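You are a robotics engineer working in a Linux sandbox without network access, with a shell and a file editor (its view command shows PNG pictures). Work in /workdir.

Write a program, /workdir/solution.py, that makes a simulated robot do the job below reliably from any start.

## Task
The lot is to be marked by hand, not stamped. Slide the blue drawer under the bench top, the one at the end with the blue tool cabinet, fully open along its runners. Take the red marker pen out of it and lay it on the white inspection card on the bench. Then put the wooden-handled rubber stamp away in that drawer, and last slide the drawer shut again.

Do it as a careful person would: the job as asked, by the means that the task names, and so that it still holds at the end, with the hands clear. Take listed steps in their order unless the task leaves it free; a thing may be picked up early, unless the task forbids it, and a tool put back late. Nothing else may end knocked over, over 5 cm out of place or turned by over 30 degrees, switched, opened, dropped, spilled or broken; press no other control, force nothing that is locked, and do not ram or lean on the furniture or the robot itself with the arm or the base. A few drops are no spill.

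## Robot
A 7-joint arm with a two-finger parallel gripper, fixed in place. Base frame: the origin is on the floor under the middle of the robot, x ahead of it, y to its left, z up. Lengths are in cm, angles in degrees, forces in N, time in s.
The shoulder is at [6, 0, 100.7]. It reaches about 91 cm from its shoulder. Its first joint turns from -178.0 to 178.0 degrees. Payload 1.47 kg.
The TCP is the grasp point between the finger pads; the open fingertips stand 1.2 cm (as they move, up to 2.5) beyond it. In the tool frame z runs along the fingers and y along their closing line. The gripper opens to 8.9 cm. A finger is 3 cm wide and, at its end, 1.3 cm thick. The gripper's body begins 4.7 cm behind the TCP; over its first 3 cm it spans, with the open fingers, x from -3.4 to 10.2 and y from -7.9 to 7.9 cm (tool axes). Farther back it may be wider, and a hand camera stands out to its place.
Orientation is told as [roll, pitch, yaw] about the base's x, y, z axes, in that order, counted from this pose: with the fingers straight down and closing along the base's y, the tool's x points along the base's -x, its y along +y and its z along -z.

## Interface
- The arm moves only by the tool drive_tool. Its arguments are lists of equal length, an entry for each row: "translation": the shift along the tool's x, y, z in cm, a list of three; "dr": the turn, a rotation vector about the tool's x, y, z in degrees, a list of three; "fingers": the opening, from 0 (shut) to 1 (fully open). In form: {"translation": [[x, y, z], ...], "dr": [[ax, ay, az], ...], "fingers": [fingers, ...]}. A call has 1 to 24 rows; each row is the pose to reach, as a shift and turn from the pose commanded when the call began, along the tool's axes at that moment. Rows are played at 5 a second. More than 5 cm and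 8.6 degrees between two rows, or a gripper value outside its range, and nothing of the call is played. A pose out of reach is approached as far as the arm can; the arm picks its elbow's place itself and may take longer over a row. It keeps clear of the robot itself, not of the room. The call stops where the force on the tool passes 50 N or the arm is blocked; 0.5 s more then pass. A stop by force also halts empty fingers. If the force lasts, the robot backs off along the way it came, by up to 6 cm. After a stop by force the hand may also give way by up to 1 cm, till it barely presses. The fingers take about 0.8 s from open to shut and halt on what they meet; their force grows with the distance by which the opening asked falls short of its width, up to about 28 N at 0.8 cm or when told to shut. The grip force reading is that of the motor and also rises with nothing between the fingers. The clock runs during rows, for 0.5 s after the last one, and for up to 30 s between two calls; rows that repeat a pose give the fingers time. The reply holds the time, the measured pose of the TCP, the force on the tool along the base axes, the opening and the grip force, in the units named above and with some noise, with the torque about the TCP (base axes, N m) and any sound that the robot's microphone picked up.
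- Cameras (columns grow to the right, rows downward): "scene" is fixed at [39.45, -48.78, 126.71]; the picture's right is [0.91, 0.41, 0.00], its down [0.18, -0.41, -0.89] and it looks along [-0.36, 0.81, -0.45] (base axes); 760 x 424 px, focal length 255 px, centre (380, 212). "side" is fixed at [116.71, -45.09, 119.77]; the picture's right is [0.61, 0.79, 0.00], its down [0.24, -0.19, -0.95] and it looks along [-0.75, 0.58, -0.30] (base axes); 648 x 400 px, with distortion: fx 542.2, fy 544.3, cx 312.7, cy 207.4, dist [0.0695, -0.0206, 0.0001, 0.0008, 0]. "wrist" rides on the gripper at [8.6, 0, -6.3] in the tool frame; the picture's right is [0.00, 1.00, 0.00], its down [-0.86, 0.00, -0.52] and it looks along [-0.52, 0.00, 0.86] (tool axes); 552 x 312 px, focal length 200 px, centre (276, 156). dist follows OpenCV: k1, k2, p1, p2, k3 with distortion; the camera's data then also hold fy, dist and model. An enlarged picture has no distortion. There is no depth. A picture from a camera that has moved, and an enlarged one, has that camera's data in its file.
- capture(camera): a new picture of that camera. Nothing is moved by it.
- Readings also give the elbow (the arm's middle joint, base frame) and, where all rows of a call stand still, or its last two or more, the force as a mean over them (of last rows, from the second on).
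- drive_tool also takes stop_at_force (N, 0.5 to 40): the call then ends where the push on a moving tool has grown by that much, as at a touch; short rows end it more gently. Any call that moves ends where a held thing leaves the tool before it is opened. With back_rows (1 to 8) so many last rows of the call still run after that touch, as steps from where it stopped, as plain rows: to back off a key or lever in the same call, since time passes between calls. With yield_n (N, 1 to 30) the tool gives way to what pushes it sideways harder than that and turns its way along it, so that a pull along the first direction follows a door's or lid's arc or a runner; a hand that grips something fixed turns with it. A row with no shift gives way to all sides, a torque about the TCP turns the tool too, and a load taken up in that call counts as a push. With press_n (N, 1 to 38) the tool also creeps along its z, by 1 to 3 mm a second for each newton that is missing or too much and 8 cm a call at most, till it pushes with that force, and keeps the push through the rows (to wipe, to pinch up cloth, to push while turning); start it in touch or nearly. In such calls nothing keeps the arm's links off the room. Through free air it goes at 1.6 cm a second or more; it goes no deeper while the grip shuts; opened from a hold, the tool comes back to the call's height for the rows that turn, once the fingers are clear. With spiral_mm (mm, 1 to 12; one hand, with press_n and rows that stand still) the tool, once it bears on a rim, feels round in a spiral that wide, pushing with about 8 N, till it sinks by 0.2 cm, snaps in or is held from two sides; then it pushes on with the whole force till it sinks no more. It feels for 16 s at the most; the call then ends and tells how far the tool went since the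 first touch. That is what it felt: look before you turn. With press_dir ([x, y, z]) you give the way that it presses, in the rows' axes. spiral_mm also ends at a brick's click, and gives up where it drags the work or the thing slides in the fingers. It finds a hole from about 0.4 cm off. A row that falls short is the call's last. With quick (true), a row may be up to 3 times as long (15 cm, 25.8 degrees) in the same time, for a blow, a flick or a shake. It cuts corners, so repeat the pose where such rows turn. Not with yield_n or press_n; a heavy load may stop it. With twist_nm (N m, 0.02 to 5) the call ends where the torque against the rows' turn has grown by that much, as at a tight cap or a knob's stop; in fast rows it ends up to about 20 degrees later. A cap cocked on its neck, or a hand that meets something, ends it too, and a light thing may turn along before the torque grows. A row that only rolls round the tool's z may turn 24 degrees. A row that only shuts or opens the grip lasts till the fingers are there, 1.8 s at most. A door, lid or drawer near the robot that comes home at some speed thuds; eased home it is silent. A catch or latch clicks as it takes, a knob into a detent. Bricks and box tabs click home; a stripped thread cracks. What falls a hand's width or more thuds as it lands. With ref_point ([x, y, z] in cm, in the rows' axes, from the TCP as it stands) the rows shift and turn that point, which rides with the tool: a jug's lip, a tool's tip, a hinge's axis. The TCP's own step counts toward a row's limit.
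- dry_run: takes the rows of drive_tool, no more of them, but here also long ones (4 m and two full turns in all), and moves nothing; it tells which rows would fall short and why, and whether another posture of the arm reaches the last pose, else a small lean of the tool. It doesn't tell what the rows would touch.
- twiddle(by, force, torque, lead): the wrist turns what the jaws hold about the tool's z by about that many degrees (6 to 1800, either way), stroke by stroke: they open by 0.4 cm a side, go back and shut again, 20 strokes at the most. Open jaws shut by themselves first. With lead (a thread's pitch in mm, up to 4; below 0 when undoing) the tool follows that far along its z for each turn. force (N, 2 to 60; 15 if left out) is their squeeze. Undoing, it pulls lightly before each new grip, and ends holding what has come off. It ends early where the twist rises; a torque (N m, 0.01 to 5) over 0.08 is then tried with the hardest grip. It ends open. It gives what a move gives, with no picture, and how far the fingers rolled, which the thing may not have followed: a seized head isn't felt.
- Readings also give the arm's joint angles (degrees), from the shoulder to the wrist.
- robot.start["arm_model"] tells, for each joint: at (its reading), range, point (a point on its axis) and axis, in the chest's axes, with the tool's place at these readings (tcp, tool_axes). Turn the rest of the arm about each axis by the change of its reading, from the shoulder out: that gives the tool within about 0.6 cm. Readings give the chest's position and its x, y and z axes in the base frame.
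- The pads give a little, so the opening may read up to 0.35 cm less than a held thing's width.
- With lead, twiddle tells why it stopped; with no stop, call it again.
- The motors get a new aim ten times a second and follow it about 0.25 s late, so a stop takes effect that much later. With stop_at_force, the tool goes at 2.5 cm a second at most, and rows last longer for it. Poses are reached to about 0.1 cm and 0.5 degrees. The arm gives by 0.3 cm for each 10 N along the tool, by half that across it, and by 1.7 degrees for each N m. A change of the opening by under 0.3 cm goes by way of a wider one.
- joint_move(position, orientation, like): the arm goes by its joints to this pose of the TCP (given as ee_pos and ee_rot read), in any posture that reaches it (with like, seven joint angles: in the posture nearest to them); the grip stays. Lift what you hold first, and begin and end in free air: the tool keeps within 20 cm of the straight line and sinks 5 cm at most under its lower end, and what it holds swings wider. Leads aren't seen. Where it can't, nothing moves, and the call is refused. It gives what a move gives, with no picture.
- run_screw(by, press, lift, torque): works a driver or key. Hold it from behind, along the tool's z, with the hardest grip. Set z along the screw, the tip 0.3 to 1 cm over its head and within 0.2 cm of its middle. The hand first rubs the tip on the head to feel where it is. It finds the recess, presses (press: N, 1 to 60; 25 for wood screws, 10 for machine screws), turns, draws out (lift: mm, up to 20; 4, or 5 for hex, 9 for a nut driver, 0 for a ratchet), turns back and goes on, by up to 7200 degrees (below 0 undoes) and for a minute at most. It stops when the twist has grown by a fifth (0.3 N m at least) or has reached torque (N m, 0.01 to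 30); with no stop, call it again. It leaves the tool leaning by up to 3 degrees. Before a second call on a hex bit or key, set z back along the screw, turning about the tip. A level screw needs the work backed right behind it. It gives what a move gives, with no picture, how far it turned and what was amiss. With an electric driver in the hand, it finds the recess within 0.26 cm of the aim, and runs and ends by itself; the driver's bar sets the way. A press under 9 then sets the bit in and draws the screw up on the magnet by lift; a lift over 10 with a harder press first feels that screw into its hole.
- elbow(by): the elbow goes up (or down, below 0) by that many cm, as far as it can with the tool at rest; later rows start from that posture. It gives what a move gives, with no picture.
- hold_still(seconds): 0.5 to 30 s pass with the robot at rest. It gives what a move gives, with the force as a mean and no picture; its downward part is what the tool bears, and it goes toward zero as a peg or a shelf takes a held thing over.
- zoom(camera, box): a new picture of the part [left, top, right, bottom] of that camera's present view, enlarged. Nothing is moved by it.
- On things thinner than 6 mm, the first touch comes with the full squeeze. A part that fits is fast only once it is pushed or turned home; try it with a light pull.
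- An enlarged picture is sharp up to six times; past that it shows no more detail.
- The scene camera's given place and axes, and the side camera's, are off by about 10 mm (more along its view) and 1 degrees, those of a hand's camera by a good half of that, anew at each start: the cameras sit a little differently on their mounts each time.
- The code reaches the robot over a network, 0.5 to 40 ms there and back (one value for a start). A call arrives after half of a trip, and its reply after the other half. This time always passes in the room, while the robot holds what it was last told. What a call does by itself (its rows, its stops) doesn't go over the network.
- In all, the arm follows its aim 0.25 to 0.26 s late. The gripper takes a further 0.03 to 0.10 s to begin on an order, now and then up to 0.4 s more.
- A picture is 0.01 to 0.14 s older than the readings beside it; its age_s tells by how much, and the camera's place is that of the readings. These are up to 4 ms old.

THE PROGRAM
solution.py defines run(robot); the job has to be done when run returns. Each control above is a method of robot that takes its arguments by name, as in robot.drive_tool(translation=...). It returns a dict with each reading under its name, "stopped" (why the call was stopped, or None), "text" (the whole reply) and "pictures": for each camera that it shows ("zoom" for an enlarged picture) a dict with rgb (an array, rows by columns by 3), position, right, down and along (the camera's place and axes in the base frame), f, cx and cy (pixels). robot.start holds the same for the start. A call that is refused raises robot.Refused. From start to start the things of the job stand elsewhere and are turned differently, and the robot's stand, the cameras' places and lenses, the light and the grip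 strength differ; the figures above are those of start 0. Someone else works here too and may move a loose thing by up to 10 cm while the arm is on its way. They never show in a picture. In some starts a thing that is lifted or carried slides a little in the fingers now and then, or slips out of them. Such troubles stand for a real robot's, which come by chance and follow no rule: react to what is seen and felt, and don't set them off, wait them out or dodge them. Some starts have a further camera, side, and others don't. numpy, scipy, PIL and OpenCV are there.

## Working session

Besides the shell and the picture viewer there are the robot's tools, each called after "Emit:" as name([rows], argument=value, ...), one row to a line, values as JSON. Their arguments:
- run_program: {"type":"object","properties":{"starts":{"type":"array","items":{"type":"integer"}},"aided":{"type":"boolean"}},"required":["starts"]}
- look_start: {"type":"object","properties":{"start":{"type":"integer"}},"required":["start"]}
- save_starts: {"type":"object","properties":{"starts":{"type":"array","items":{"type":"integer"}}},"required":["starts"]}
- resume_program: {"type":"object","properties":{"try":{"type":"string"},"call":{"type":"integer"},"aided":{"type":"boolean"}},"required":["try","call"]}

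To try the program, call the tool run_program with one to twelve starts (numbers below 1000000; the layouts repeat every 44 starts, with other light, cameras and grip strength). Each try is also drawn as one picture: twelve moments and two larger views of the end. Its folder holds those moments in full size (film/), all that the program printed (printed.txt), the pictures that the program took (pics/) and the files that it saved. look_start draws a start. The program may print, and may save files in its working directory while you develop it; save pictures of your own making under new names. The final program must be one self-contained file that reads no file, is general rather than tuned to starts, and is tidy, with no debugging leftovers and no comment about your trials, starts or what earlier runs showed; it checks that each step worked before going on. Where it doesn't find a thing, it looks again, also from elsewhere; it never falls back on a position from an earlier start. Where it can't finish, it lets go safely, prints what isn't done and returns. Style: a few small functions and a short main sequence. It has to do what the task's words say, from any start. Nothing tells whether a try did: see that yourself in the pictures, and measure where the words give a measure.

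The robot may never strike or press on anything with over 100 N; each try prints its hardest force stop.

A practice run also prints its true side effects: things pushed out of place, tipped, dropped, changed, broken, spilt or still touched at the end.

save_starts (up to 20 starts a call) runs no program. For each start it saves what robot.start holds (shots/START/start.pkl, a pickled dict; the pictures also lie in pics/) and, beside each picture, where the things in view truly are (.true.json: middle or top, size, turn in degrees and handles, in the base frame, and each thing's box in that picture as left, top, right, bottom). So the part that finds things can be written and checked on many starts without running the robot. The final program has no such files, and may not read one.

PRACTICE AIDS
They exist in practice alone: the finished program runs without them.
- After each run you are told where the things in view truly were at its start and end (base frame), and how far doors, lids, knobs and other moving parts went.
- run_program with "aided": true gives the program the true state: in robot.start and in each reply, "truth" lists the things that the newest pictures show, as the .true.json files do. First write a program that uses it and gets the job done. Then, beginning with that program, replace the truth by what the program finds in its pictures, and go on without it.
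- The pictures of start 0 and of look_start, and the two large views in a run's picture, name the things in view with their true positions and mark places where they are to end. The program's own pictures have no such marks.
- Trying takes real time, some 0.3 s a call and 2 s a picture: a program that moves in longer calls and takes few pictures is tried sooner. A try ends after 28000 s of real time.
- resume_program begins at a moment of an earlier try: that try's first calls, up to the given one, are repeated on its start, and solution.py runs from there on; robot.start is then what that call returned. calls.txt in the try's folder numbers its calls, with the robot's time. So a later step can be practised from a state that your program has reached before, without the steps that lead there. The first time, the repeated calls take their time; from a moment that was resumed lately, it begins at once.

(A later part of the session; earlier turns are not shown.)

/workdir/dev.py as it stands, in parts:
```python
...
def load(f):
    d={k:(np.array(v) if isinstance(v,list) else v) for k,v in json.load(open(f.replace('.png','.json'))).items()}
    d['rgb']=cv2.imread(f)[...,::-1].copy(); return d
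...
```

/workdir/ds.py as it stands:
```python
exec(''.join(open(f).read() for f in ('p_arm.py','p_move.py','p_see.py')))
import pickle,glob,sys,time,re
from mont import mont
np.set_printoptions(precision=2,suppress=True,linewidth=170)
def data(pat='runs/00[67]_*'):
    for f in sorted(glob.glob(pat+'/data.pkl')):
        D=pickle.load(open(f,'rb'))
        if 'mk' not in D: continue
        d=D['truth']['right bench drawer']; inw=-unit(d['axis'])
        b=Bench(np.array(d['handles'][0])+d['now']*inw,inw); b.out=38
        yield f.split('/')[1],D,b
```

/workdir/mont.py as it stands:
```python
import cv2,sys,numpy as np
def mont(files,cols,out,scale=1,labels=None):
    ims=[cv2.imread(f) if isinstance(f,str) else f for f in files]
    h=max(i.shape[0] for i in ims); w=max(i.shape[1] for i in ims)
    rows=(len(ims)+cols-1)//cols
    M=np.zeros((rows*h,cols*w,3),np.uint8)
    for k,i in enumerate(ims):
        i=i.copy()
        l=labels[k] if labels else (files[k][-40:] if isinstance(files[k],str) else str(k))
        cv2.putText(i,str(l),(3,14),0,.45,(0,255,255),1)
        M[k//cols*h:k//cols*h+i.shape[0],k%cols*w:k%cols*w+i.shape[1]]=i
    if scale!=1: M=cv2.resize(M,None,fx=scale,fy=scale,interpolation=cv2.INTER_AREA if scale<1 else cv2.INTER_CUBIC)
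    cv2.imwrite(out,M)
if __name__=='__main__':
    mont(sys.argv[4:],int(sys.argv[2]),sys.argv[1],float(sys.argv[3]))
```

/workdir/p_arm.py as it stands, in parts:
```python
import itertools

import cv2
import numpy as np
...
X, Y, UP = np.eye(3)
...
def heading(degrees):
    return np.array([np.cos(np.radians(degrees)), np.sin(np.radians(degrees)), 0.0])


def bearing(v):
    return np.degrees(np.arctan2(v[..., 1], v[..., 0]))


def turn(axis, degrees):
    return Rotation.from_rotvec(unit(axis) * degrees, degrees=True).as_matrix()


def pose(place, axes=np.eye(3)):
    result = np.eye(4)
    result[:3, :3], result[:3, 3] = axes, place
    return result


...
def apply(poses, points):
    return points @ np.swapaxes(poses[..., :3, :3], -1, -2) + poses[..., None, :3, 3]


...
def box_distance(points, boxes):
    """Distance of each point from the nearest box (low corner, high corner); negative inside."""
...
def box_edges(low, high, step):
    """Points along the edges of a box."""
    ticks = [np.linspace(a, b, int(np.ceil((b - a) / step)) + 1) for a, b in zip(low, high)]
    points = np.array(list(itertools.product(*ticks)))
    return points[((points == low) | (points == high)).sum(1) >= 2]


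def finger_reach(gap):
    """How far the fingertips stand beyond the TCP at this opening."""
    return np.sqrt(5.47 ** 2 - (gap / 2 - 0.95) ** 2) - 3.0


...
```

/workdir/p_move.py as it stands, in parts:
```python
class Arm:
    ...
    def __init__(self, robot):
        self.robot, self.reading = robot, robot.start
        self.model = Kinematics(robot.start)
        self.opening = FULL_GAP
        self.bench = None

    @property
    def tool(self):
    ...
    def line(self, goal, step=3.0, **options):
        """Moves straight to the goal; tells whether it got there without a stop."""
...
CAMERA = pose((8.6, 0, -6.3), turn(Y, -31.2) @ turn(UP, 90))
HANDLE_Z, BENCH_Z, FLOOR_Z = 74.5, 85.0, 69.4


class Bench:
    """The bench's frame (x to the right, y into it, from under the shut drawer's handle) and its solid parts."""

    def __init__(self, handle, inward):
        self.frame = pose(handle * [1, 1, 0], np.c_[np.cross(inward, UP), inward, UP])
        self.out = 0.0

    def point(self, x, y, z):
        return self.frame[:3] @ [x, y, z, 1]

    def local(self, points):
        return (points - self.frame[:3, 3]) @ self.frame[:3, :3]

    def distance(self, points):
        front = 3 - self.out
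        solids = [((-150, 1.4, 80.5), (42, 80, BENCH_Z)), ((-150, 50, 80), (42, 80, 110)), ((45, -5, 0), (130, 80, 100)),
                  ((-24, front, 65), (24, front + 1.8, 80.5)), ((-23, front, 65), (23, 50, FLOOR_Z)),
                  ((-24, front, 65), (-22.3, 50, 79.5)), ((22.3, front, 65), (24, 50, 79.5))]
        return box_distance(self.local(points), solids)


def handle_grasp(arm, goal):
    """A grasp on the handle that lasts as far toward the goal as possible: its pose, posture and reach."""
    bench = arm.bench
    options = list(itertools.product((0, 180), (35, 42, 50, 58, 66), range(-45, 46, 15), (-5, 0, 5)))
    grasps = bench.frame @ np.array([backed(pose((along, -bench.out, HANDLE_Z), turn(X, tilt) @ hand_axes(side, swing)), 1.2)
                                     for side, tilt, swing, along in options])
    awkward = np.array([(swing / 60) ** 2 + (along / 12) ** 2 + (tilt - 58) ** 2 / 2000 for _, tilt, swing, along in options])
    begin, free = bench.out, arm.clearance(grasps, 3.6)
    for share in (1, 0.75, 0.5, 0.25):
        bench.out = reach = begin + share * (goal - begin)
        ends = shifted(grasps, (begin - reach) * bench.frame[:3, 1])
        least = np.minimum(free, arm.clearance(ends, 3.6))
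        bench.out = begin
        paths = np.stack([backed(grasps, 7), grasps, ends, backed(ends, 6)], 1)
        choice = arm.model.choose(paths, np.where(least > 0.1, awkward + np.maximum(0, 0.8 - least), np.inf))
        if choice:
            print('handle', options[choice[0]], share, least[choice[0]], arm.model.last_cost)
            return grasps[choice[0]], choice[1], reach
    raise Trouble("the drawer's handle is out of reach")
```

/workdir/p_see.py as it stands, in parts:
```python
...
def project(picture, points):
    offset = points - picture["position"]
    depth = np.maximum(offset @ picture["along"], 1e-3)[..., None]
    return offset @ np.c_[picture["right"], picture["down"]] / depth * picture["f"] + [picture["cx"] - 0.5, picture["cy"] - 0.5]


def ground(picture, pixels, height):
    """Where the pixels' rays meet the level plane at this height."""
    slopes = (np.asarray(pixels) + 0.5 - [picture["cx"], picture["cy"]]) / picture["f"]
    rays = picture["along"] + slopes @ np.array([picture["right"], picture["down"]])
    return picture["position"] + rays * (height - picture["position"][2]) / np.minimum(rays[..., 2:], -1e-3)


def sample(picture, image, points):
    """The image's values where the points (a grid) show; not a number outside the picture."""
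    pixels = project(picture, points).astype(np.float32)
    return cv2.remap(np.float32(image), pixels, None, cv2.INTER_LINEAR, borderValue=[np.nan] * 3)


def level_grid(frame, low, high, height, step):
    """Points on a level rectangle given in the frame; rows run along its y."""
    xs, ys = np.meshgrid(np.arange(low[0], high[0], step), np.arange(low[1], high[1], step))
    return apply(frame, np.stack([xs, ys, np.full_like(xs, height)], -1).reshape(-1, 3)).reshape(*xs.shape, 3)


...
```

View /workdir/v/a.png

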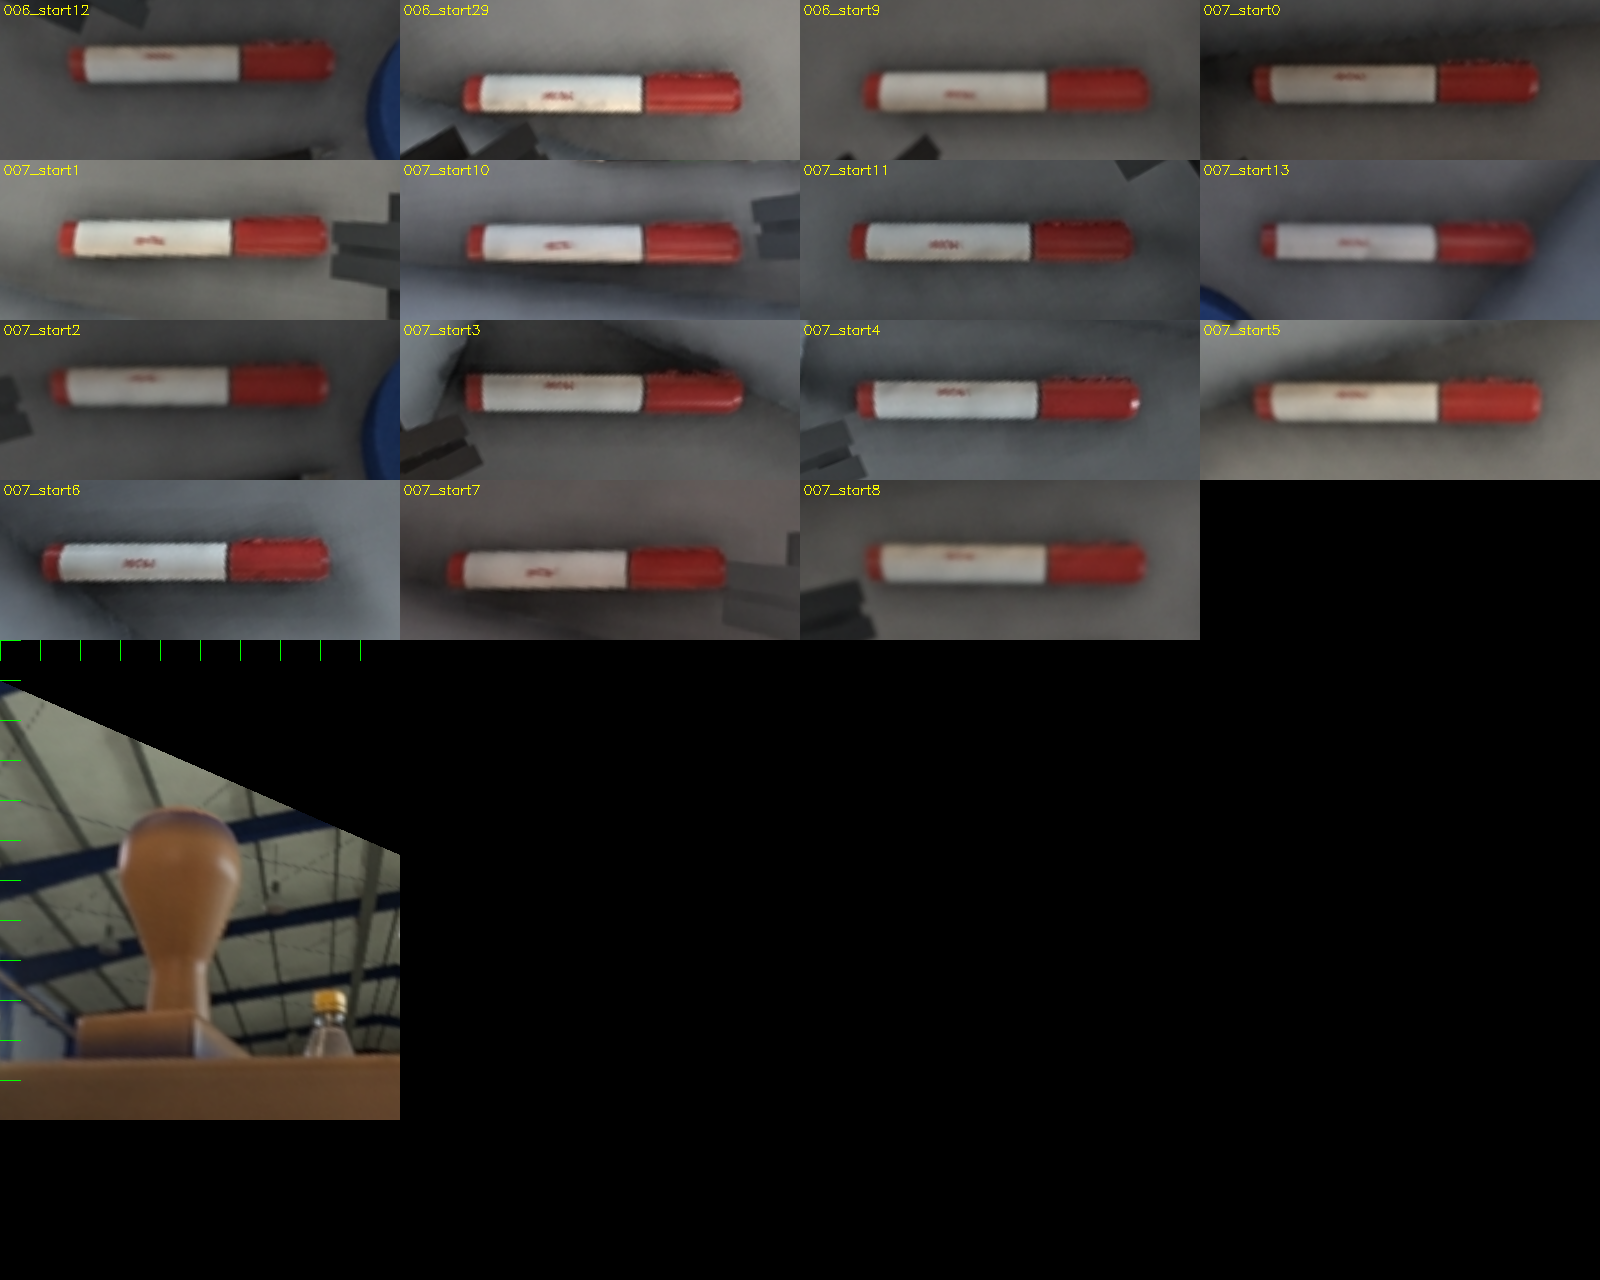

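```bash
cd /workdir && cat > p_things.py <<'E'


# ---------------------------------------------------------------- the loose things

def dots(xs, ys, zs):
    return np.array(list(itertools.product(xs, ys, zs)), float)


def rings(*profile):
    """Points on level circles, each given by its radius and height."""
    return np.array([radius * heading(angle) + height * UP for radius, height in profile for angle in range(0, 360, 30)])


def outline(length, width, height):
    return box_edges((-length / 2, -width / 2, height), (length / 2, width / 2, height), 1.0)


@dataclass
class Shape:
    """One way in which a thing rests, in a frame on its support."""
    marks: list          # (colour, weight, points that show it); the first one is searched for
    size: tuple
    grip_width: float = 0.0
    grip_height: float = 0.0
    grip_places: tuple = (0.0,)
    is_round: bool = False

    @property
    def box(self):
        return np.multiply(self.size, (-0.5, -0.5, 0)), np.multiply(self.size, (0.5, 0.5, 1))


@dataclass
class Thing:
    """A loose thing, with the shape and frame in which it was last seen."""
    name: str
    shapes: list
    shape: Shape = None
    frame: np.ndarray = None

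    @property
    def place(self):
        return self.frame[:3, 3]


CARD = Shape([("paper", 0.3, dots((-4, -2, 0, 2, 4), (-2, 0, 2), [0.1])), ("paper", 0.7, outline(12.2, 7.1, 0.1)),
              ("paper", -0.7, outline(13.5, 8.4, 0.1))], (12.7, 7.6, 0.2))
MARKER = Shape([("red", 0.5, dots(np.linspace(2.3, 6.4, 7), (-0.6, 0, 0.6), [0.9])),
                ("red", 0.15, dots([-6.3], (-0.4, 0, 0.4), [0.9])),
                ("white", 0.35, dots(np.linspace(-5.6, 1.6, 9), (-0.6, 0.6), [0.9])),
                ("red", -0.4, outline(6, 3, 0.9) + 4.4 * X),
                ("white", -0.12, dots(np.linspace(-5.6, 1.6, 9), (-1.4, 1.4), [0.9]))],
               (13.5, 2.0, 1.8), 1.8, 0.9, (-4, -2, 0, 2, 4))
STAMP_HANDLE = rings((0.45, 2.6), (0.45, 3.6), (0.7, 4.6), (1.0, 5.5), (1.25, 6.4), (0, 6.4), (0.6, 7.4))
STAMP_BLOCK = np.r_[outline(5.6, 2.4, 1.7), outline(3.6, 1.0, 1.7)]
STAMP = Shape([("stamp", 0.6, STAMP_HANDLE), ("stamp", 0.4, STAMP_BLOCK), ("stamp", -0.5, rings((4.6, 1))),
               ("stamp", -0.5, rings((2.6, 6.4)))], (6.2, 3.2, 7.8), 3.0, 6.3, is_round=True)
TOPPLED = pose((-3.9, 0, 1.55), turn(UP, 90) @ turn(X, 90))
FALLEN_STAMP = Shape([("stamp", 0.6, apply(TOPPLED, STAMP_HANDLE)), ("stamp", 0.4, apply(TOPPLED, STAMP_BLOCK - 0.4 * UP)),
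                      ("stamp", -0.5, outline(10, 8.5, 1)), ("stamp", -0.5, dots((-0.5, 1, 2.5, 4), (-2.4, 2.4), [1.5]))],
                     (7.8, 6.2, 3.1), 6.2, 1.55, (-2.7,))


def ramp(values, zero, one):
    return np.clip((values - zero) / (one - zero), 0, 1)


def shades(picture):
    return np.log(cv2.GaussianBlur(np.float32(picture["rgb"]), (0, 0), 0.6) + 6)


def hidden(picture, arm):
    """The pixels that the fingers and what they hold may cover."""
    half, tip = arm.gap / 2, finger_reach(arm.gap)
    finger = np.r_[dots((-1.6, 1.6), (half - 0.2, half + 1.6), [tip + 0.2]), dots([1.9], [half + 2.5], [tip - 1.9]),
                   dots((-1.6, 1.9), (0, 7.9), [-4.7])]
    mask = np.zeros(picture["rgb"].shape[:2], np.uint8)
    for part in [finger, finger * [1, -1, 1]] + ([arm.load] if len(arm.load) else []):
        corners = np.clip(project(picture, apply(arm.tool, part)), -5000, 5000)
        cv2.fillConvexPoly(mask, cv2.convexHull(np.int32(corners)), 1)
    return cv2.dilate(mask, np.ones((5, 5))) > 0


def colour_maps(picture, arm):
    """How well each pixel matches the things' colours, judged against the bench top; not a number where unknown."""
    bench, shade = arm.bench, shades(picture)
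    pixels = np.indices(shade.shape[:2])[::-1].transpose(1, 2, 0)
    levels = np.where(hidden(picture, arm), 0, bench.level_seen(picture, pixels))
    if (levels == BENCH_Z).sum() > 15000:
        bench.wood = np.median(shade[levels == BENCH_Z], 0)
    red, green, blue = (shade - bench.wood).transpose(2, 0, 1)
    lightness = shade.min(2)
    for level in (BENCH_Z, FLOOR_Z):
        if (levels == level).any():
            lightness[levels == level] -= np.median(lightness[levels == level])
    maps = {"red": ramp(red - green, 0.25, 0.6) * ramp(green - blue, 0.2, 0.0),
            "white": ramp(lightness, 0.1, 0.6),
            "paper": ramp(blue - red, 0.2, 0.42) * ramp(red, -0.3, 0.0) * ramp(blue - red, 1.0, 0.8),
            "stamp": ramp(red - green, 0.0, 0.12) * ramp(red - green, 0.4, 0.28) * ramp(green - blue, 0.55, 0.4)}
    return {colour: np.where(levels > 0, values, np.nan) for colour, values in maps.items()}


def fit(picture, maps, shape, ground_points):
    """The frame on the support in which the shape matches the picture best, and how well (up to 1)."""
    def frames(trials):
        result = np.tile(np.eye(4), (len(trials), 1, 1))
        result[:, :3, :3] = Rotation.from_rotvec(trials[:, 3:] * UP, degrees=True).as_matrix()
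        result[:, :3, 3] = trials[:, :3] - result[:, :3, :3] @ (key * [1, 1, 0])
        return result

    def scores(trials):
        placed = frames(trials)
        return sum(weight * np.nan_to_num(sample(picture, maps[colour], apply(placed, points)), nan=0.3).mean(1)
                   for colour, weight, points in shape.marks)

    key = shape.marks[0][2].mean(0)
    match = np.nan_to_num(sample(picture, maps[shape.marks[0][0]], ground_points[None] + key[2] * UP))[0]
    seeds = ground_points[np.argsort(-match)[:min(500, (match > 0.5).sum())]]
    if not len(seeds):
        return None, 0
    trials = np.array([[*seed, yaw] for seed in seeds for yaw in range(0, 360, 15)])
    dice = np.random.default_rng(0)
    for spread in (1, 0.7, 0.5, 0.3, 0.2, 0.1):
        kept = trials[np.argsort(-scores(trials))[:30]]
        trials = np.r_[kept, kept.repeat(20, 0) + spread * dice.normal(size=(20 * len(kept), 4)) * [0.5, 0.5, 0, 6]]
    final = scores(trials)
    return frames(trials)[final.argmax()], final.max()


def best_match(picture, maps, bench, thing):
    """The score, shape and frame of the thing's best match on the bench top or in the drawer."""
    matches = []
    for level in (BENCH_Z, FLOOR_Z):
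        grid = bench.grid(level, 1.0).reshape(-1, 3)
        for shape in thing.shapes if len(grid) else ():
            frame, score = fit(picture, maps, shape, grid)
            matches.append((score, shape, frame))
    return max(matches, key=lambda match: match[0])
E
python3 - <<'E'
s=open('/workdir/p_arm.py').read()
s=s.replace("import itertools\n","import itertools\nfrom dataclasses import dataclass\n")
open('/workdir/p_arm.py','w').write(s)
s=open('/workdir/p_move.py').read()
a=s.index("class Bench:"); b=s.index("def handle_grasp")
s=s[:a]+'''class Bench:
    """The bench's frame (x to the right, y into it, from under the shut drawer's handle) and its solid parts."""

    def __init__(self, handle, inward):
        self.frame = pose(handle * [1, 1, 0], np.c_[np.cross(inward, UP), inward, UP])
        self.right, self.inward = self.frame[:3, 0], inward
        self.out = 0.0
        self.wood = None

    def point(self, x, y, z):
        return self.frame[:3] @ [x, y, z, 1]

    def local(self, points):
        return (points - self.frame[:3, 3]) @ self.frame[:3, :3]

    def extent(self, level):
        """The corners of the working part of the bench top, or of the open part of the drawer's floor."""
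        if level == BENCH_Z:
            return (-65, EDGE_Y), (40, 55)
        return (-WALL_X, WALL_Y - self.out), (WALL_X, EDGE_Y)

    def grid(self, level, step):
        return level_grid(self.frame, *self.extent(level), level, step)

    def over(self, level, points):
        low, high = self.extent(level)
        flat = self.local(points)[..., :2]
        return ((flat > low) & (flat < high)).all(-1)

    def level_seen(self, picture, pixels):
        """For each pixel the level at which it looks: the bench top, the inside of the drawer, or 0."""
        top = ground(picture, pixels, BENCH_Z)
        into = self.over(FLOOR_Z, ground(picture, pixels, 80.5)) & (self.local(top)[..., 1] < EDGE_Y)
        return np.where(self.over(BENCH_Z, top), BENCH_Z, np.where(into, FLOOR_Z, 0))

    def distance(self, points):
        wall = WALL_Y - self.out
        solids = [((-150, EDGE_Y, 80.5), (42, 80, BENCH_Z)), ((-150, 52, 80), (42, 80, 110)), ((45, -5, 0), (130, 80, 100)),
                  ((-24, wall - 2.75, 65), (24, wall - 0.65, 80.5)), ((-23, wall - 2, 65), (23, wall, 79)),
                  ((-23, wall, 65), (23, 50, FLOOR_Z)),
                  ((-24, wall, 65), (-WALL_X, 50, 79)), ((WALL_X, wall, 65), (24, 50, 79))]
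        return box_distance(self.local(points), solids)


'''+s[b:]
s=s.replace("HANDLE_Z, BENCH_Z, FLOOR_Z = 74.5, 85.0, 69.4","HANDLE_Z, BENCH_Z, FLOOR_Z = 74.5, 85.0, 69.4\nEDGE_Y, WALL_Y, WALL_X = 1.4, 5.75, 22.4")
s=s.replace("        self.bench = None\n","        self.bench = None\n        self.load = np.zeros((0, 3))\n")
open('/workdir/p_move.py','w').write(s)
s=open('/workdir/p_see.py').read()
s=s.replace(".reshape(*xs.shape, 3)",".reshape(*xs.shape, 3)")
open('/workdir/p_see.py','w').write(s)
E
sed -i "s/'p_see.py')/'p_see.py','p_things.py')/" ds.py
cat > t6.py <<'E'
exec(open('ds.py').read())
import types
def fake(p,b,gap=0):
    C=pose(p['position'],np.c_[p['right'],p['down'],p['along']])
    return types.SimpleNamespace(tool=C@np.linalg.inv(CAMERA),gap=gap,load=[],bench=b)
th=[Thing('inspection card',[CARD]),Thing('marker pen',[MARKER]),Thing('rubber stamp',[STAMP]),Thing('rubber stamp',[FALLEN_STAMP])]
ims=[];L=[]
for n,D,b in data():
    for k in ('b1','b0','in','mk'):
        if k not in D: continue
        b.out=38 if k in('in','mk') else 0
        p=D[k]; a=fake(p,b); t0=time.time(); maps=colour_maps(p,a); o=[]
        for t in th:
            s,sh,f=best_match(p,maps,b,t); T=D['truth'][t.name]
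            o.append('%5.2f %4.1f %4.0f'%(s,np.linalg.norm((f[:3,3]-T['centre'])[:2]),(bearing(f[:3,0])-T['yaw']+90)%180-90) if f is not None else ' '*15)
        print('%-12s %s'%(n,k),' | '.join(o),'%.1fs'%(time.time()-t0))
        if n[-2:] in sys.argv[1:]:
            v=np.uint8(255*np.nan_to_num(np.dstack([maps['paper'] if k[0]=='b' else maps['white'],maps['stamp'],maps['red']]),nan=.3)); ims.append(v); L.append(n+k)
if ims: mont(ims,4,'v/a.png',.75,L)
E
python3 t6.py t0 t4 t6 t7 13
```

```text
006_start12  b1  0.78  1.4   -1 |                 |  0.20 35.0  -62 |  0.28 43.3  -74 0.5s
006_start12  b0  0.59 58.6   12 |                 |  0.14 40.2  -81 |  0.25 41.8  -37 0.4s
006_start12  in  0.37  4.6   -1 |  0.60  0.6   -1 |  0.38  6.1    1 |  0.56  2.3   -8 0.6s
006_start12  mk  0.15 43.9   -0 |  0.72  0.9   -0 |                 |                 0.2s
006_start29  b1  0.05 63.2   -5 |                 |  0.63  1.2  -14 |  0.65  0.7  -33 0.4s
006_start29  b0  0.44 87.7  -10 |                 |  0.16 28.8   10 |  0.28 29.5  -16 0.4s
006_start29  in  0.59  0.8    1 |  0.77  0.7   -0 |  0.19 47.2  -17 |  0.18 47.3   -8 0.5s
006_start29  mk  0.30 41.9   75 |  0.77  0.7   -1 |  0.17 45.4  -76 |  0.17 50.3  -41 0.3s
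006_start9   b1  0.21 67.4    6 |                 |  0.19 38.6  -43 |  0.33 42.2   58 0.4s
006_start9   b0  0.51 92.9   82 |                 |  0.34  1.9  -14 |  0.27  1.4  -16 0.3s
006_start9   in  0.18 48.9  -11 |  0.86  0.7   -0 |  0.21 33.3  -52 |  0.19 34.9   50 0.4s
006_start9   mk  0.24 51.8  -15 |  0.81  0.6   -1 |  0.18 34.4   87 |  0.15 34.7   22 0.3s
007_start0   b1  0.91  0.4   -1 |                 |  0.47  1.1    0 |  0.48  1.8  -20 0.4s
007_start0   b0  0.51 59.4  -15 |                 |  0.53  1.8    8 |  0.57  0.8  -34 0.3s
007_start0   in  0.44  0.5    1 |  0.63  0.1    1 |  0.18 49.5   53 |  0.23 48.2  -40 0.4s
007_start0   mk  0.14 36.5   35 |  0.75  0.6   -1 |  0.19 48.0  -39 |  0.22 45.8  -28 0.3s
007_start1   b1  0.56  1.0    1 |                 |  0.58  0.5  -46 |  0.60  2.9  -64 0.3s
007_start1   b0  0.62  0.8   -1 |                 |  0.61  0.5    2 |  0.57  0.9    8 0.4s
007_start1   in  0.68  1.1    1 |  0.40  3.8   -1 |                 |  0.14 49.7   55 0.3s
007_start1   mk  0.13 36.9   36 |  0.90  0.4   -1 |  0.16 46.9  -70 |  0.23 46.9  -45 0.3s
007_start10  b1  0.94  0.3   -0 |                 |  0.60  0.7  -27 |  0.62  1.9  -59 0.5s
007_start10  b0  0.94  0.3   -0 |                 |  0.69  0.7   30 |  0.74  2.1   64 0.5s
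007_start10  in  0.12 57.9   32 |  0.61  0.1    0 |  0.25 55.3  -14 |  0.21 54.7  -46 0.4s
007_start10  mk  0.09 59.8  -24 |  0.76  0.1   -0 |  0.18 55.0  -69 |  0.24 56.6    2 0.4s
007_start11  b1  0.98  0.7   -0 |                 |  0.54  0.9   23 |  0.50  1.4   23 0.5s
007_start11  b0  0.97  0.8   -0 |                 |  0.62  1.1  -31 |  0.57  1.3  -21 0.4s
007_start11  in  0.14 47.6    5 |  0.75  0.5    0 |  0.11 42.2   40 |  0.13 42.2  -37 0.3s
007_start11  mk  0.14 48.9    4 |  0.92  0.7   -0 |  0.12 38.8  -56 |                 0.3s
007_start13  b1  0.98  0.5    0 |                 |  0.57  0.7   -2 |  0.59  1.2  -11 0.4s
007_start13  b0  0.90  0.7    0 |                 |  0.59  0.5  -20 |  0.61  2.5  -52 0.4s
007_start13  in  0.13 42.1   71 |  0.79  0.5    1 |  0.22 60.7   24 |  0.18 63.8   65 0.5s
007_start13  mk  0.13 42.5   69 |  0.86  0.3    1 |  0.19 60.4  -80 |  0.19 62.0  -13 0.5s
007_start2   b1  0.96  1.3   -0 |                 |  0.53  2.7   37 |  0.61  1.6  -90 0.5s
007_start2   b0  0.98  1.1    0 |                 |  0.55  1.5    8 |  0.62  0.8   19 0.6s
007_start2   in  0.23  4.6   86 |  0.85  0.8   -1 |  0.23 67.9   19 |  0.21 62.2  -89 0.6s
007_start2   mk  0.16 43.8   73 |  0.89  0.9    0 |                 |                 0.3s
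007_start3   b1  0.98  0.4    1 |                 |  0.56  0.7    1 |  0.66  2.8   86 0.5s
007_start3   b0  0.97  0.8    1 |                 |  0.64  0.5   16 |  0.64  0.9   -2 0.5s
007_start3   in                 |  0.52  0.3    1 |                 |                 0.2s
007_start3   mk  0.14 63.0  -60 |  0.88  0.3    1 |                 |  0.16 63.0  -74 0.3s
007_start4   b1  0.94  0.2    1 |                 |  0.44  1.0   17 |  0.45  2.2   48 0.5s
007_start4   b0  0.85  0.6   -0 |                 |  0.45  3.9    7 |  0.49  0.2    2 0.4s
007_start4   in  0.14 49.0   52 |  0.79  0.2    0 |  0.19 66.9  -68 |  0.18 61.9   34 0.3s
007_start4   mk  0.14 51.9  -73 |  0.89  0.3    0 |  0.16 64.2  -86 |  0.16 66.6   68 0.3s
007_start5   b1  0.99  0.1   -1 |                 |  0.55  0.5    0 |  0.51  2.5   49 0.4s
007_start5   b0  0.99  0.1   -0 |                 |  0.64  0.5  -10 |  0.63  0.6   -2 0.4s
007_start5   in  0.22  3.3   85 |  0.58  0.3    1 |  0.20 48.1  -83 |  0.24 48.7   79 0.4s
007_start5   mk  0.06 43.5   48 |  0.63  0.5   -1 |  0.16 47.3   37 |  0.23 51.3  -18 0.3s
007_start6   b1  0.96  0.6   -1 |                 |  0.57  0.3  -31 |  0.55  1.1  -45 0.4s
007_start6   b0  0.79  1.1   -0 |                 |  0.69  1.4   19 |  0.64  1.0   -1 0.4s
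007_start6   in  0.35  2.9   -5 |  0.90  1.2   -1 |  0.20 45.4  -51 |  0.20 37.7   25 0.4s
007_start6   mk  0.09 43.6   59 |  0.84  1.0   -2 |  0.15 44.2   80 |  0.17 38.1  -58 0.4s
007_start7   b1  0.86  0.8    1 |                 |  0.43  3.6   -3 |  0.43  1.7   16 0.3s
007_start7   b0  0.95  0.6    1 |                 |  0.53  0.7  -53 |  0.45  0.3   -7 0.3s
007_start7   in  0.33  4.4   89 |  0.59  0.7    0 |  0.21 46.2  -51 |  0.17  4.7  -77 0.5s
007_start7   mk  0.13 46.6   11 |  0.84  0.9   -0 |  0.18 40.4   62 |  0.23 39.7   -7 0.3s
007_start8   b1  0.98  0.3    1 |                 |  0.60  1.0   17 |  0.57  0.6   21 0.3s
007_start8   b0  0.81  1.0    1 |                 |  0.66  0.3  -17 |  0.65  0.5  -14 0.4s
007_start8   in  0.20  2.6   -2 |  0.71  0.3   -0 |  0.21 39.8  -70 |  0.21  2.2   33 0.5s
007_start8   mk  0.13 46.8   -6 |  0.73  0.2    1 |  0.20 38.9   52 |  0.16 40.3  -57 0.3s
```

View /workdir/v/a.png

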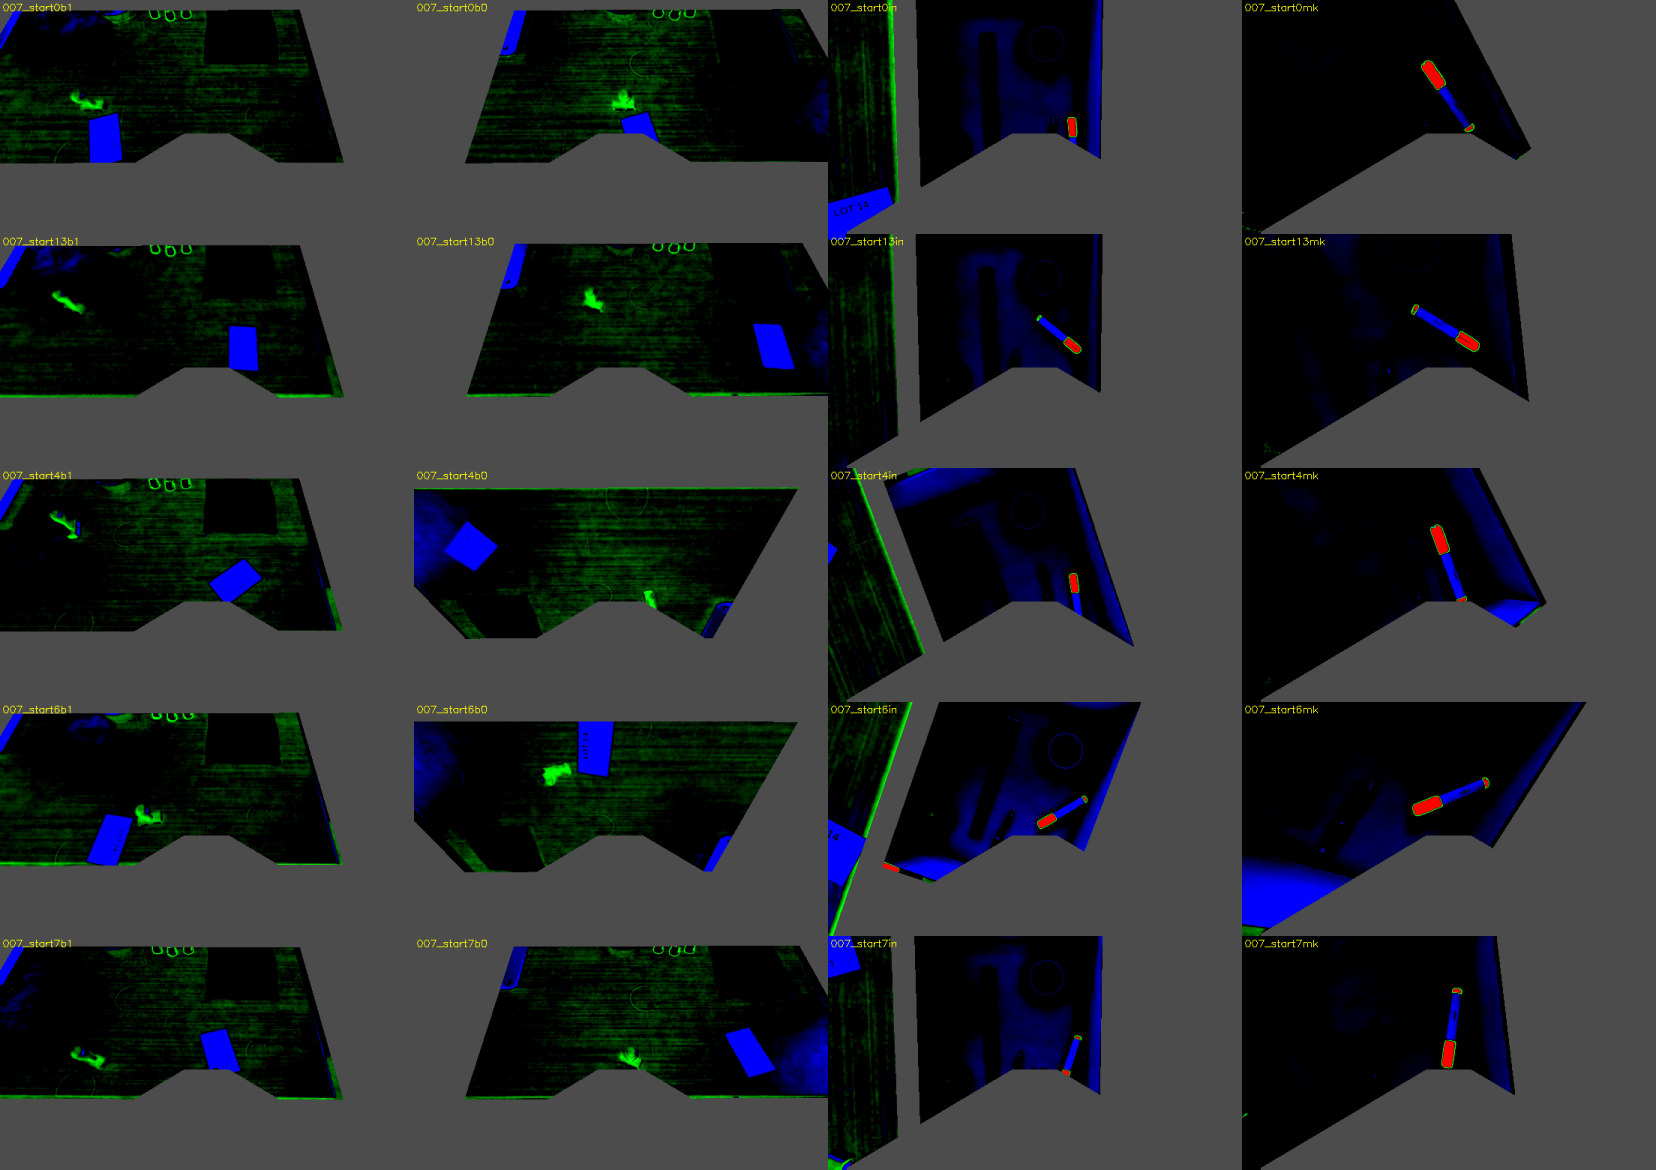

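```bash
cd /workdir && python3 - <<'E'
s=open('p_things.py').read()
a=s.index("def hidden"); b=s.index("def fit(")
s=s[:a]+'''def hidden(picture, arm):
    """The pixels that the fingers and what they hold may cover."""
    half, tip = arm.gap / 2, finger_reach(arm.gap)
    pad = np.r_[dots((-1.6, 1.6), (half - 0.2, half + 1.5), [tip + 0.2]), dots((-1.6, 1.8), (half - 0.2, half + 1.9), [tip - 4])]
    link = np.r_[dots((-1.6, 1.8), (half - 0.2, half + 1.9), [tip - 4]), dots((-1.6, 1.8), (0, 2.5 + 0.6 * half), [-4.7])]
    mask = np.zeros(picture["rgb"].shape[:2], np.uint8)
    for part in [pad, link, pad * [1, -1, 1], link * [1, -1, 1], dots((0, 3.4), (-4, 4), [-4.9])] + arm.load:
        corners = np.clip(project(picture, apply(arm.tool, part)), -5000, 5000)
        cv2.fillConvexPoly(mask, cv2.convexHull(np.int32(corners)), 1)
    return cv2.dilate(mask, np.ones((5, 5))) > 0


def colour_maps(picture, arm):
    """How well each pixel matches the things' colours, judged against the bench top; not a number where unknown."""
    bench, shade = arm.bench, shades(picture)
    pixels = np.indices(shade.shape[:2])[::-1].transpose(1, 2, 0)
    levels = np.where(hidden(picture, arm), 0, bench.level_seen(picture, pixels))
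    if bench.wood is None:
        bench.wood = np.median(shade[levels == BENCH_Z], 0)
    red, green, blue = (shade - bench.wood).transpose(2, 0, 1)
    lightness = shade.min(2)
    for level in (BENCH_Z, FLOOR_Z):
        if (levels == level).any():
            lightness[levels == level] -= np.median(lightness[levels == level])
    orange = np.where((levels == BENCH_Z) & (np.abs(red - green) < 0.15), red - green, 0)
    span = min(255, int(8 * picture["f"] / (picture["position"][2] - 80)) * 2 + 1)
    orange = red - green - (cv2.medianBlur(np.uint8(orange * 800 + 128), span) - 128.0) / 800
    purple = ramp(1.5 * red - 2.5 * green + blue, 0.15, 0.35) * ramp(blue - green, 0.0, 0.15) * ramp(red - green, 0.4, 0.28)
    maps = {"red": ramp(red - green, 0.25, 0.6) * ramp(green - blue, 0.2, 0.0),
            "white": ramp(lightness, 0.1, 0.6),
            "paper": ramp(blue - red, 0.2, 0.42) * ramp(red, -0.3, 0.0) * ramp(blue - red, 1.0, 0.8),
            "purple": purple,
            "stamp": np.maximum(purple, ramp(orange, 0.01, 0.08) * ramp(orange, 0.4, 0.28) * ramp(green - blue, 0.55, 0.4))}
    return {colour: np.where(levels > 0, values, np.nan) for colour, values in maps.items()}


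'''+s[b:]
a=s.index("STAMP_HANDLE ="); b=s.index("def ramp")
s=s[:a]+'''STAMP_HANDLE = rings((0.45, 2.6), (0.45, 3.6), (0.7, 4.6), (1.0, 5.5), (1.25, 6.4), (0, 6.4), (0.6, 7.4))
STAMP_BLOCK = np.r_[outline(5.6, 2.4, 1.7), outline(3.6, 1.0, 1.7)]
STAMP_RING = rings((1.35, 7.1))
STAMP = Shape([("stamp", 0.5, STAMP_HANDLE), ("stamp", 0.4, STAMP_BLOCK), ("purple", 0.3, STAMP_RING),
               ("purple", -0.3, rings((0.5, 7.6))), ("stamp", -0.5, rings((4.6, 1))), ("stamp", -0.5, rings((2.2, 6.4)))],
              (6.2, 3.2, 7.8), 3.0, 6.3, is_round=True)
TOPPLED = pose((-3.9, 0, 1.55), turn(UP, 90) @ turn(X, 90))
FALLEN_STAMP = Shape([("stamp", 0.5, apply(TOPPLED, STAMP_HANDLE)), ("stamp", 0.4, apply(TOPPLED, STAMP_BLOCK - 0.4 * UP)),
                      ("purple", 0.3, apply(TOPPLED, STAMP_RING)),
                      ("stamp", -0.5, outline(10, 8.5, 1)), ("stamp", -0.5, dots((-0.5, 1, 2.5, 4), (-2.2, 2.2), [1.5]))],
                     (7.8, 6.2, 3.1), 6.2, 1.55, (-2.7,))


'''+s[b:]
open('p_things.py','w').write(s)
s=open('p_move.py').read()
s=s.replace("self.load = np.zeros((0, 3))","self.load = []")
open('p_move.py','w').write(s)
E
cat > t7.py <<'E'
exec(open('ds.py').read())
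import types
def fake(p,b,gap=0):
    C=pose(p['position'],np.c_[p['right'],p['down'],p['along']])
    return types.SimpleNamespace(tool=C@np.linalg.inv(CAMERA),gap=gap,load=[],bench=b)
th=[Thing('rubber stamp',[STAMP]),Thing('rubber stamp',[FALLEN_STAMP])]
ims=[];L=[]
for n,D,b in data():
    b.out=0; line=[]
    for k in ('b1','b1z','b0','b0z'):
        if k not in D: continue
        p=D[k]; a=fake(D[k[:2]],b); maps=colour_maps(p,a); o=[]
        v=np.uint8(255*np.nan_to_num(np.dstack([maps['purple'],maps['stamp']*.6,maps['red']]),nan=.3))
        if k[-1]!='z': v=np.where(np.isnan(maps['red'])[...,None],p['rgb'][...,::-1],v)
        for t in th:
            s,sh,f=best_match(p,maps,b,t); T=D['truth'][t.name]
            o.append('%4.2f %4.1f'%(s,np.linalg.norm((f[:3,3]-T['centre'])[:2])) if f is not None else ' '*9)
            if f is not None and sh is STAMP and k[-1]=='z':
                for c,w,P in sh.marks:
                    for u in project(p,apply(f,P)): cv2.circle(v,tuple(np.int32(u.round())),1,(0,0,255) if w<0 else (255,255,255) if c=='stamp' else (0,255,255),-1)
        line.append(k+' '+' / '.join(o))
        if k[-1]=='z': ims.append(v[:,120:-120]); L.append(n+k)
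        elif len(ims)<2 and k=='b1': ims.append(v[:,120:-120]); L.append(n+k)
    print('%-12s'%n,' | '.join(line))
mont(ims[:30],6,'v/a.png',.85,L)
E
python3 t7.py
```

```text
006_start12  b1 0.31 34.0 / 0.32 48.7 | b1z           /           | b0 0.34 35.0 / 0.31 35.0 | b0z           / 0.17  1.7
006_start29  b1 0.69  1.1 / 0.66  0.8 | b1z 0.80  1.2 / 0.75  0.7 | b0 0.12 29.2 / 0.27 30.7 | b0z           /          
006_start9   b1 0.15 60.1 / 0.43 69.8 | b1z 0.16  7.8 / 0.28  1.5 | b0 0.55  1.3 / 0.54  0.6 | b0z 0.74  0.8 / 0.58  0.6
007_start0   b1 0.57  0.8 / 0.60  3.1 | b1z 0.71  0.6 / 0.65  3.1 | b0 0.60  0.4 / 0.62  0.8 | b0z 0.77  0.3 / 0.60  1.7
007_start1   b1 0.70  0.7 / 0.76  2.5 | b1z 0.83  0.9 / 0.86  2.4 | b0 0.71  0.3 / 0.62  0.8 | b0z 0.88  0.3 / 0.67  0.5
007_start10  b1 0.62  0.6 / 0.65  2.0 | b1z 0.84  0.7 / 0.71  0.0 | b0 0.74  0.4 / 0.82  2.6 | b0z 0.94  0.4 / 0.90  2.6
007_start11  b1 0.65  0.9 / 0.62  1.5 | b1z 0.75  0.9 / 0.66  2.7 | b0 0.67  0.8 / 0.62  1.4 | b0z 0.84  0.6 / 0.62  1.1
007_start13  b1 0.62  0.1 / 0.66  0.3 | b1z 0.77  0.3 / 0.70  0.6 | b0 0.65  0.3 / 0.66  2.7 | b0z 0.83  0.2 / 0.76  0.8
007_start2   b1 0.57  2.3 / 0.69  2.2 | b1z 0.73  2.3 / 0.72  1.8 | b0 0.63  1.5 / 0.68  2.0 | b0z 0.77  1.6 / 0.76  2.1
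007_start3   b1 0.66  0.3 / 0.78  3.0 | b1z 0.80  0.4 / 0.85  2.9 | b0 0.70  0.3 / 0.70  2.2 | b0z 0.80  0.2 / 0.76  2.2
007_start4   b1 0.57  0.9 / 0.58  5.5 | b1z 0.73  0.8 / 0.66  5.4 | b0 0.59  0.3 / 0.62  0.2 | b0z 0.75  0.1 / 0.69  0.5
007_start5   b1 0.64  0.4 / 0.60  1.5 | b1z 0.77  0.3 / 0.73  1.7 | b0 0.69  0.6 / 0.67  0.6 | b0z 0.90  0.4 / 0.75  0.2
007_start6   b1 0.61  0.3 / 0.61  0.8 | b1z 0.72  0.4 / 0.71  0.4 | b0 0.79  1.3 / 0.70  1.6 | b0z 0.83  1.0 / 0.70  0.8
007_start7   b1 0.54  0.4 / 0.55  0.3 | b1z 0.70  0.6 / 0.63  2.1 | b0 0.49  1.0 / 0.50  1.0 | b0z 0.72  0.3 / 0.57  1.1
007_start8   b1 0.64  0.6 / 0.60  0.9 | b1z 0.78  0.3 / 0.62  0.3 | b0 0.73  0.2 / 0.68  0.4 | b0z 0.86  0.4 / 0.72  0.9
```

View /workdir/v/a.png

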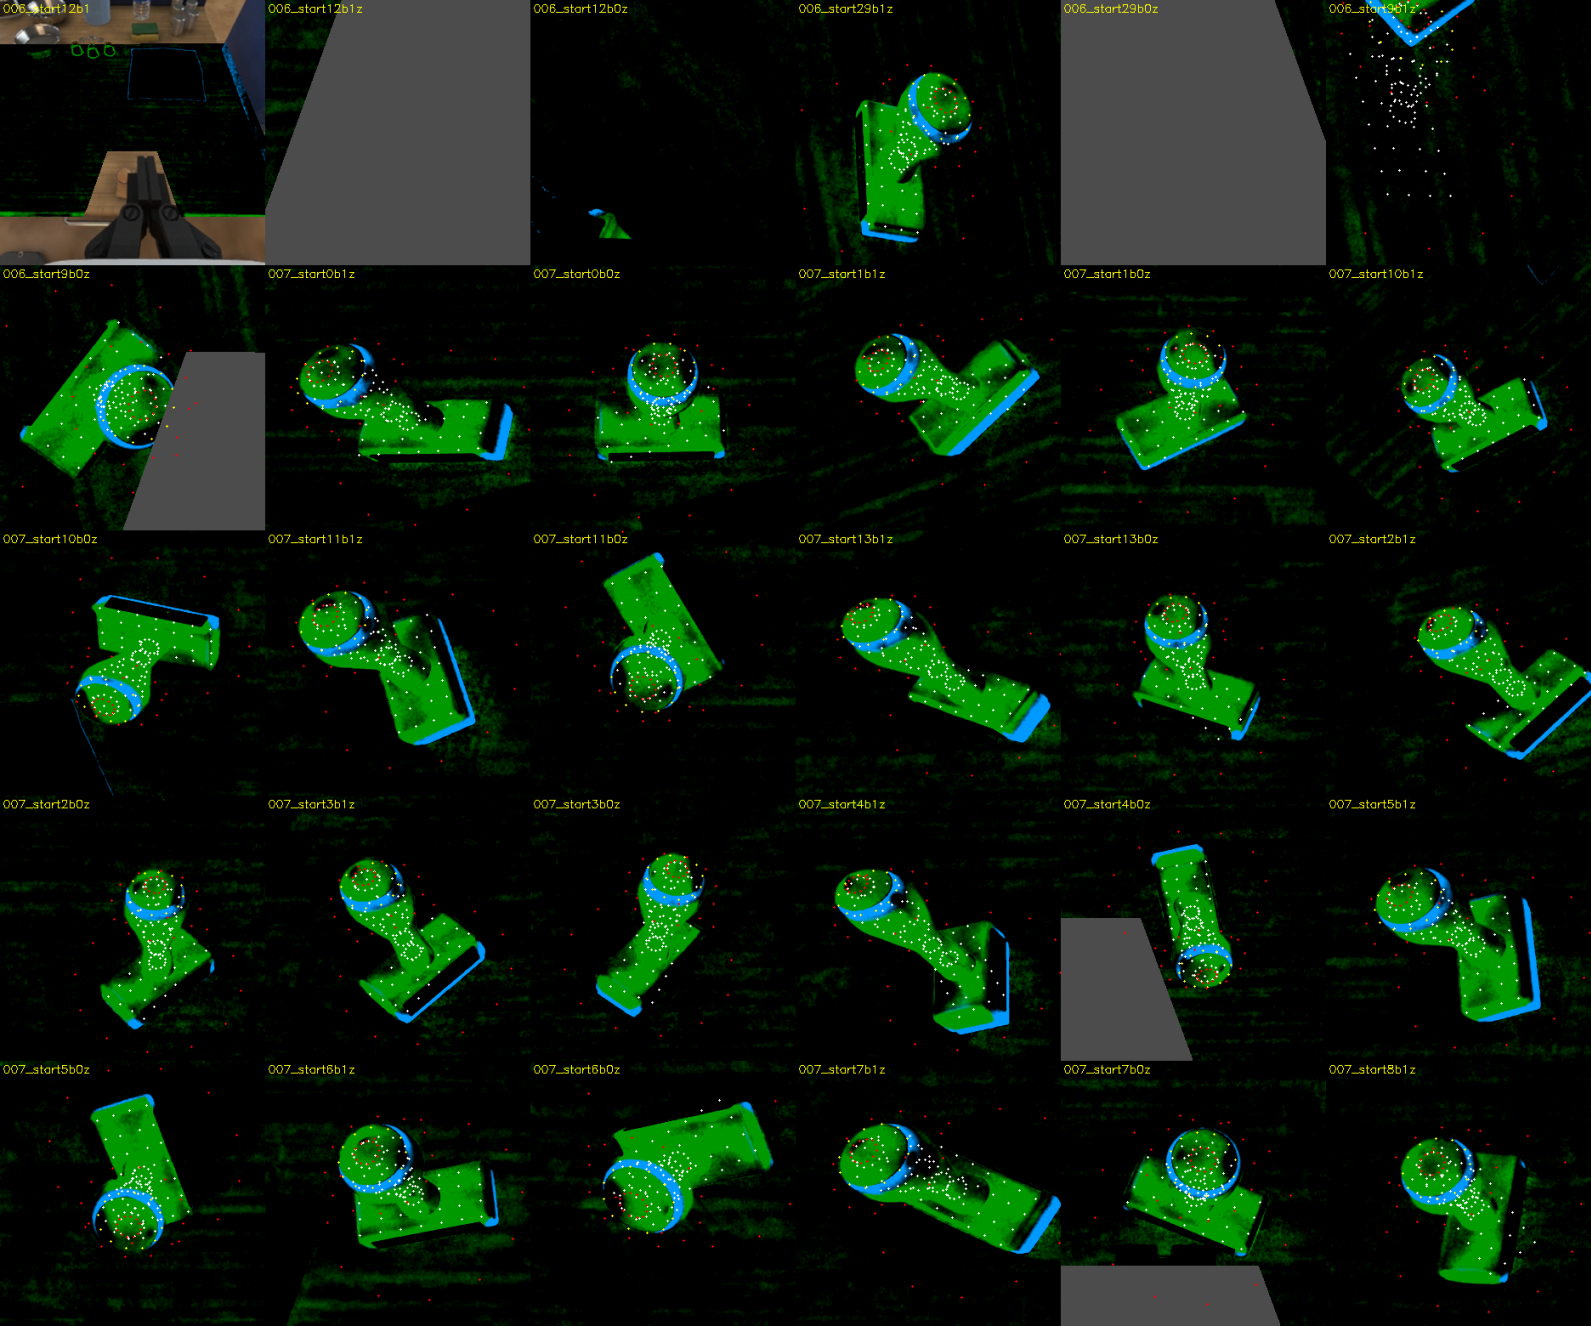

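```bash
cd /workdir
cat > t8.py <<'E'
exec(open('ds.py').read())
def fingertip_corners(pictures):
    red = np.max([cv2.GaussianBlur(p["rgb"][..., 0],(0,0),.6) for p in pictures], 0)
    corners=[]
    for side in (-1,1):
        u0=276+side*95-50
        win=red[155:265,u0:u0+100]
        dark=cv2.threshold(win,0,1,cv2.THRESH_BINARY_INV+cv2.THRESH_OTSU)[1]
        labels=ndimage.label(dark)[0]
        rows,cols=np.nonzero(labels==np.bincount(labels[labels>0]).argmax())
        k=np.argmin(rows+0.6*side*cols); corners.append((cols[k]+u0,rows[k]+155))
    return np.array(corners)
ims=[];R=[]
for i in range(60):
    p=pickle.load(open(f'shots/{i}/start.pkl','rb'))['pictures']['wrist']
    c=fingertip_corners([p]); im=p['rgb'][...,::-1].copy()
    for u in c: cv2.circle(im,tuple(map(int,u)),2,(0,255,0),-1)
    ims.append(im[150:280,130:420]); R.append([c[:,0].mean(),c[:,1].mean(),c[1,0]-c[0,0],c[1,1]-c[0,1]])
R=np.array(R); ok=(abs(R[:,3])<6)&(abs(R[:,2]-np.median(R[:,2]))<40); print(ok.sum(),R[ok].mean(0),R[ok].std(0))
mont(ims[:30],5,'v/a.png',1)
E
python3 t8.py
```

```text
14 [274.61 191.64 172.36  -0.57] [11.3  15.63 14.29  1.59]
```

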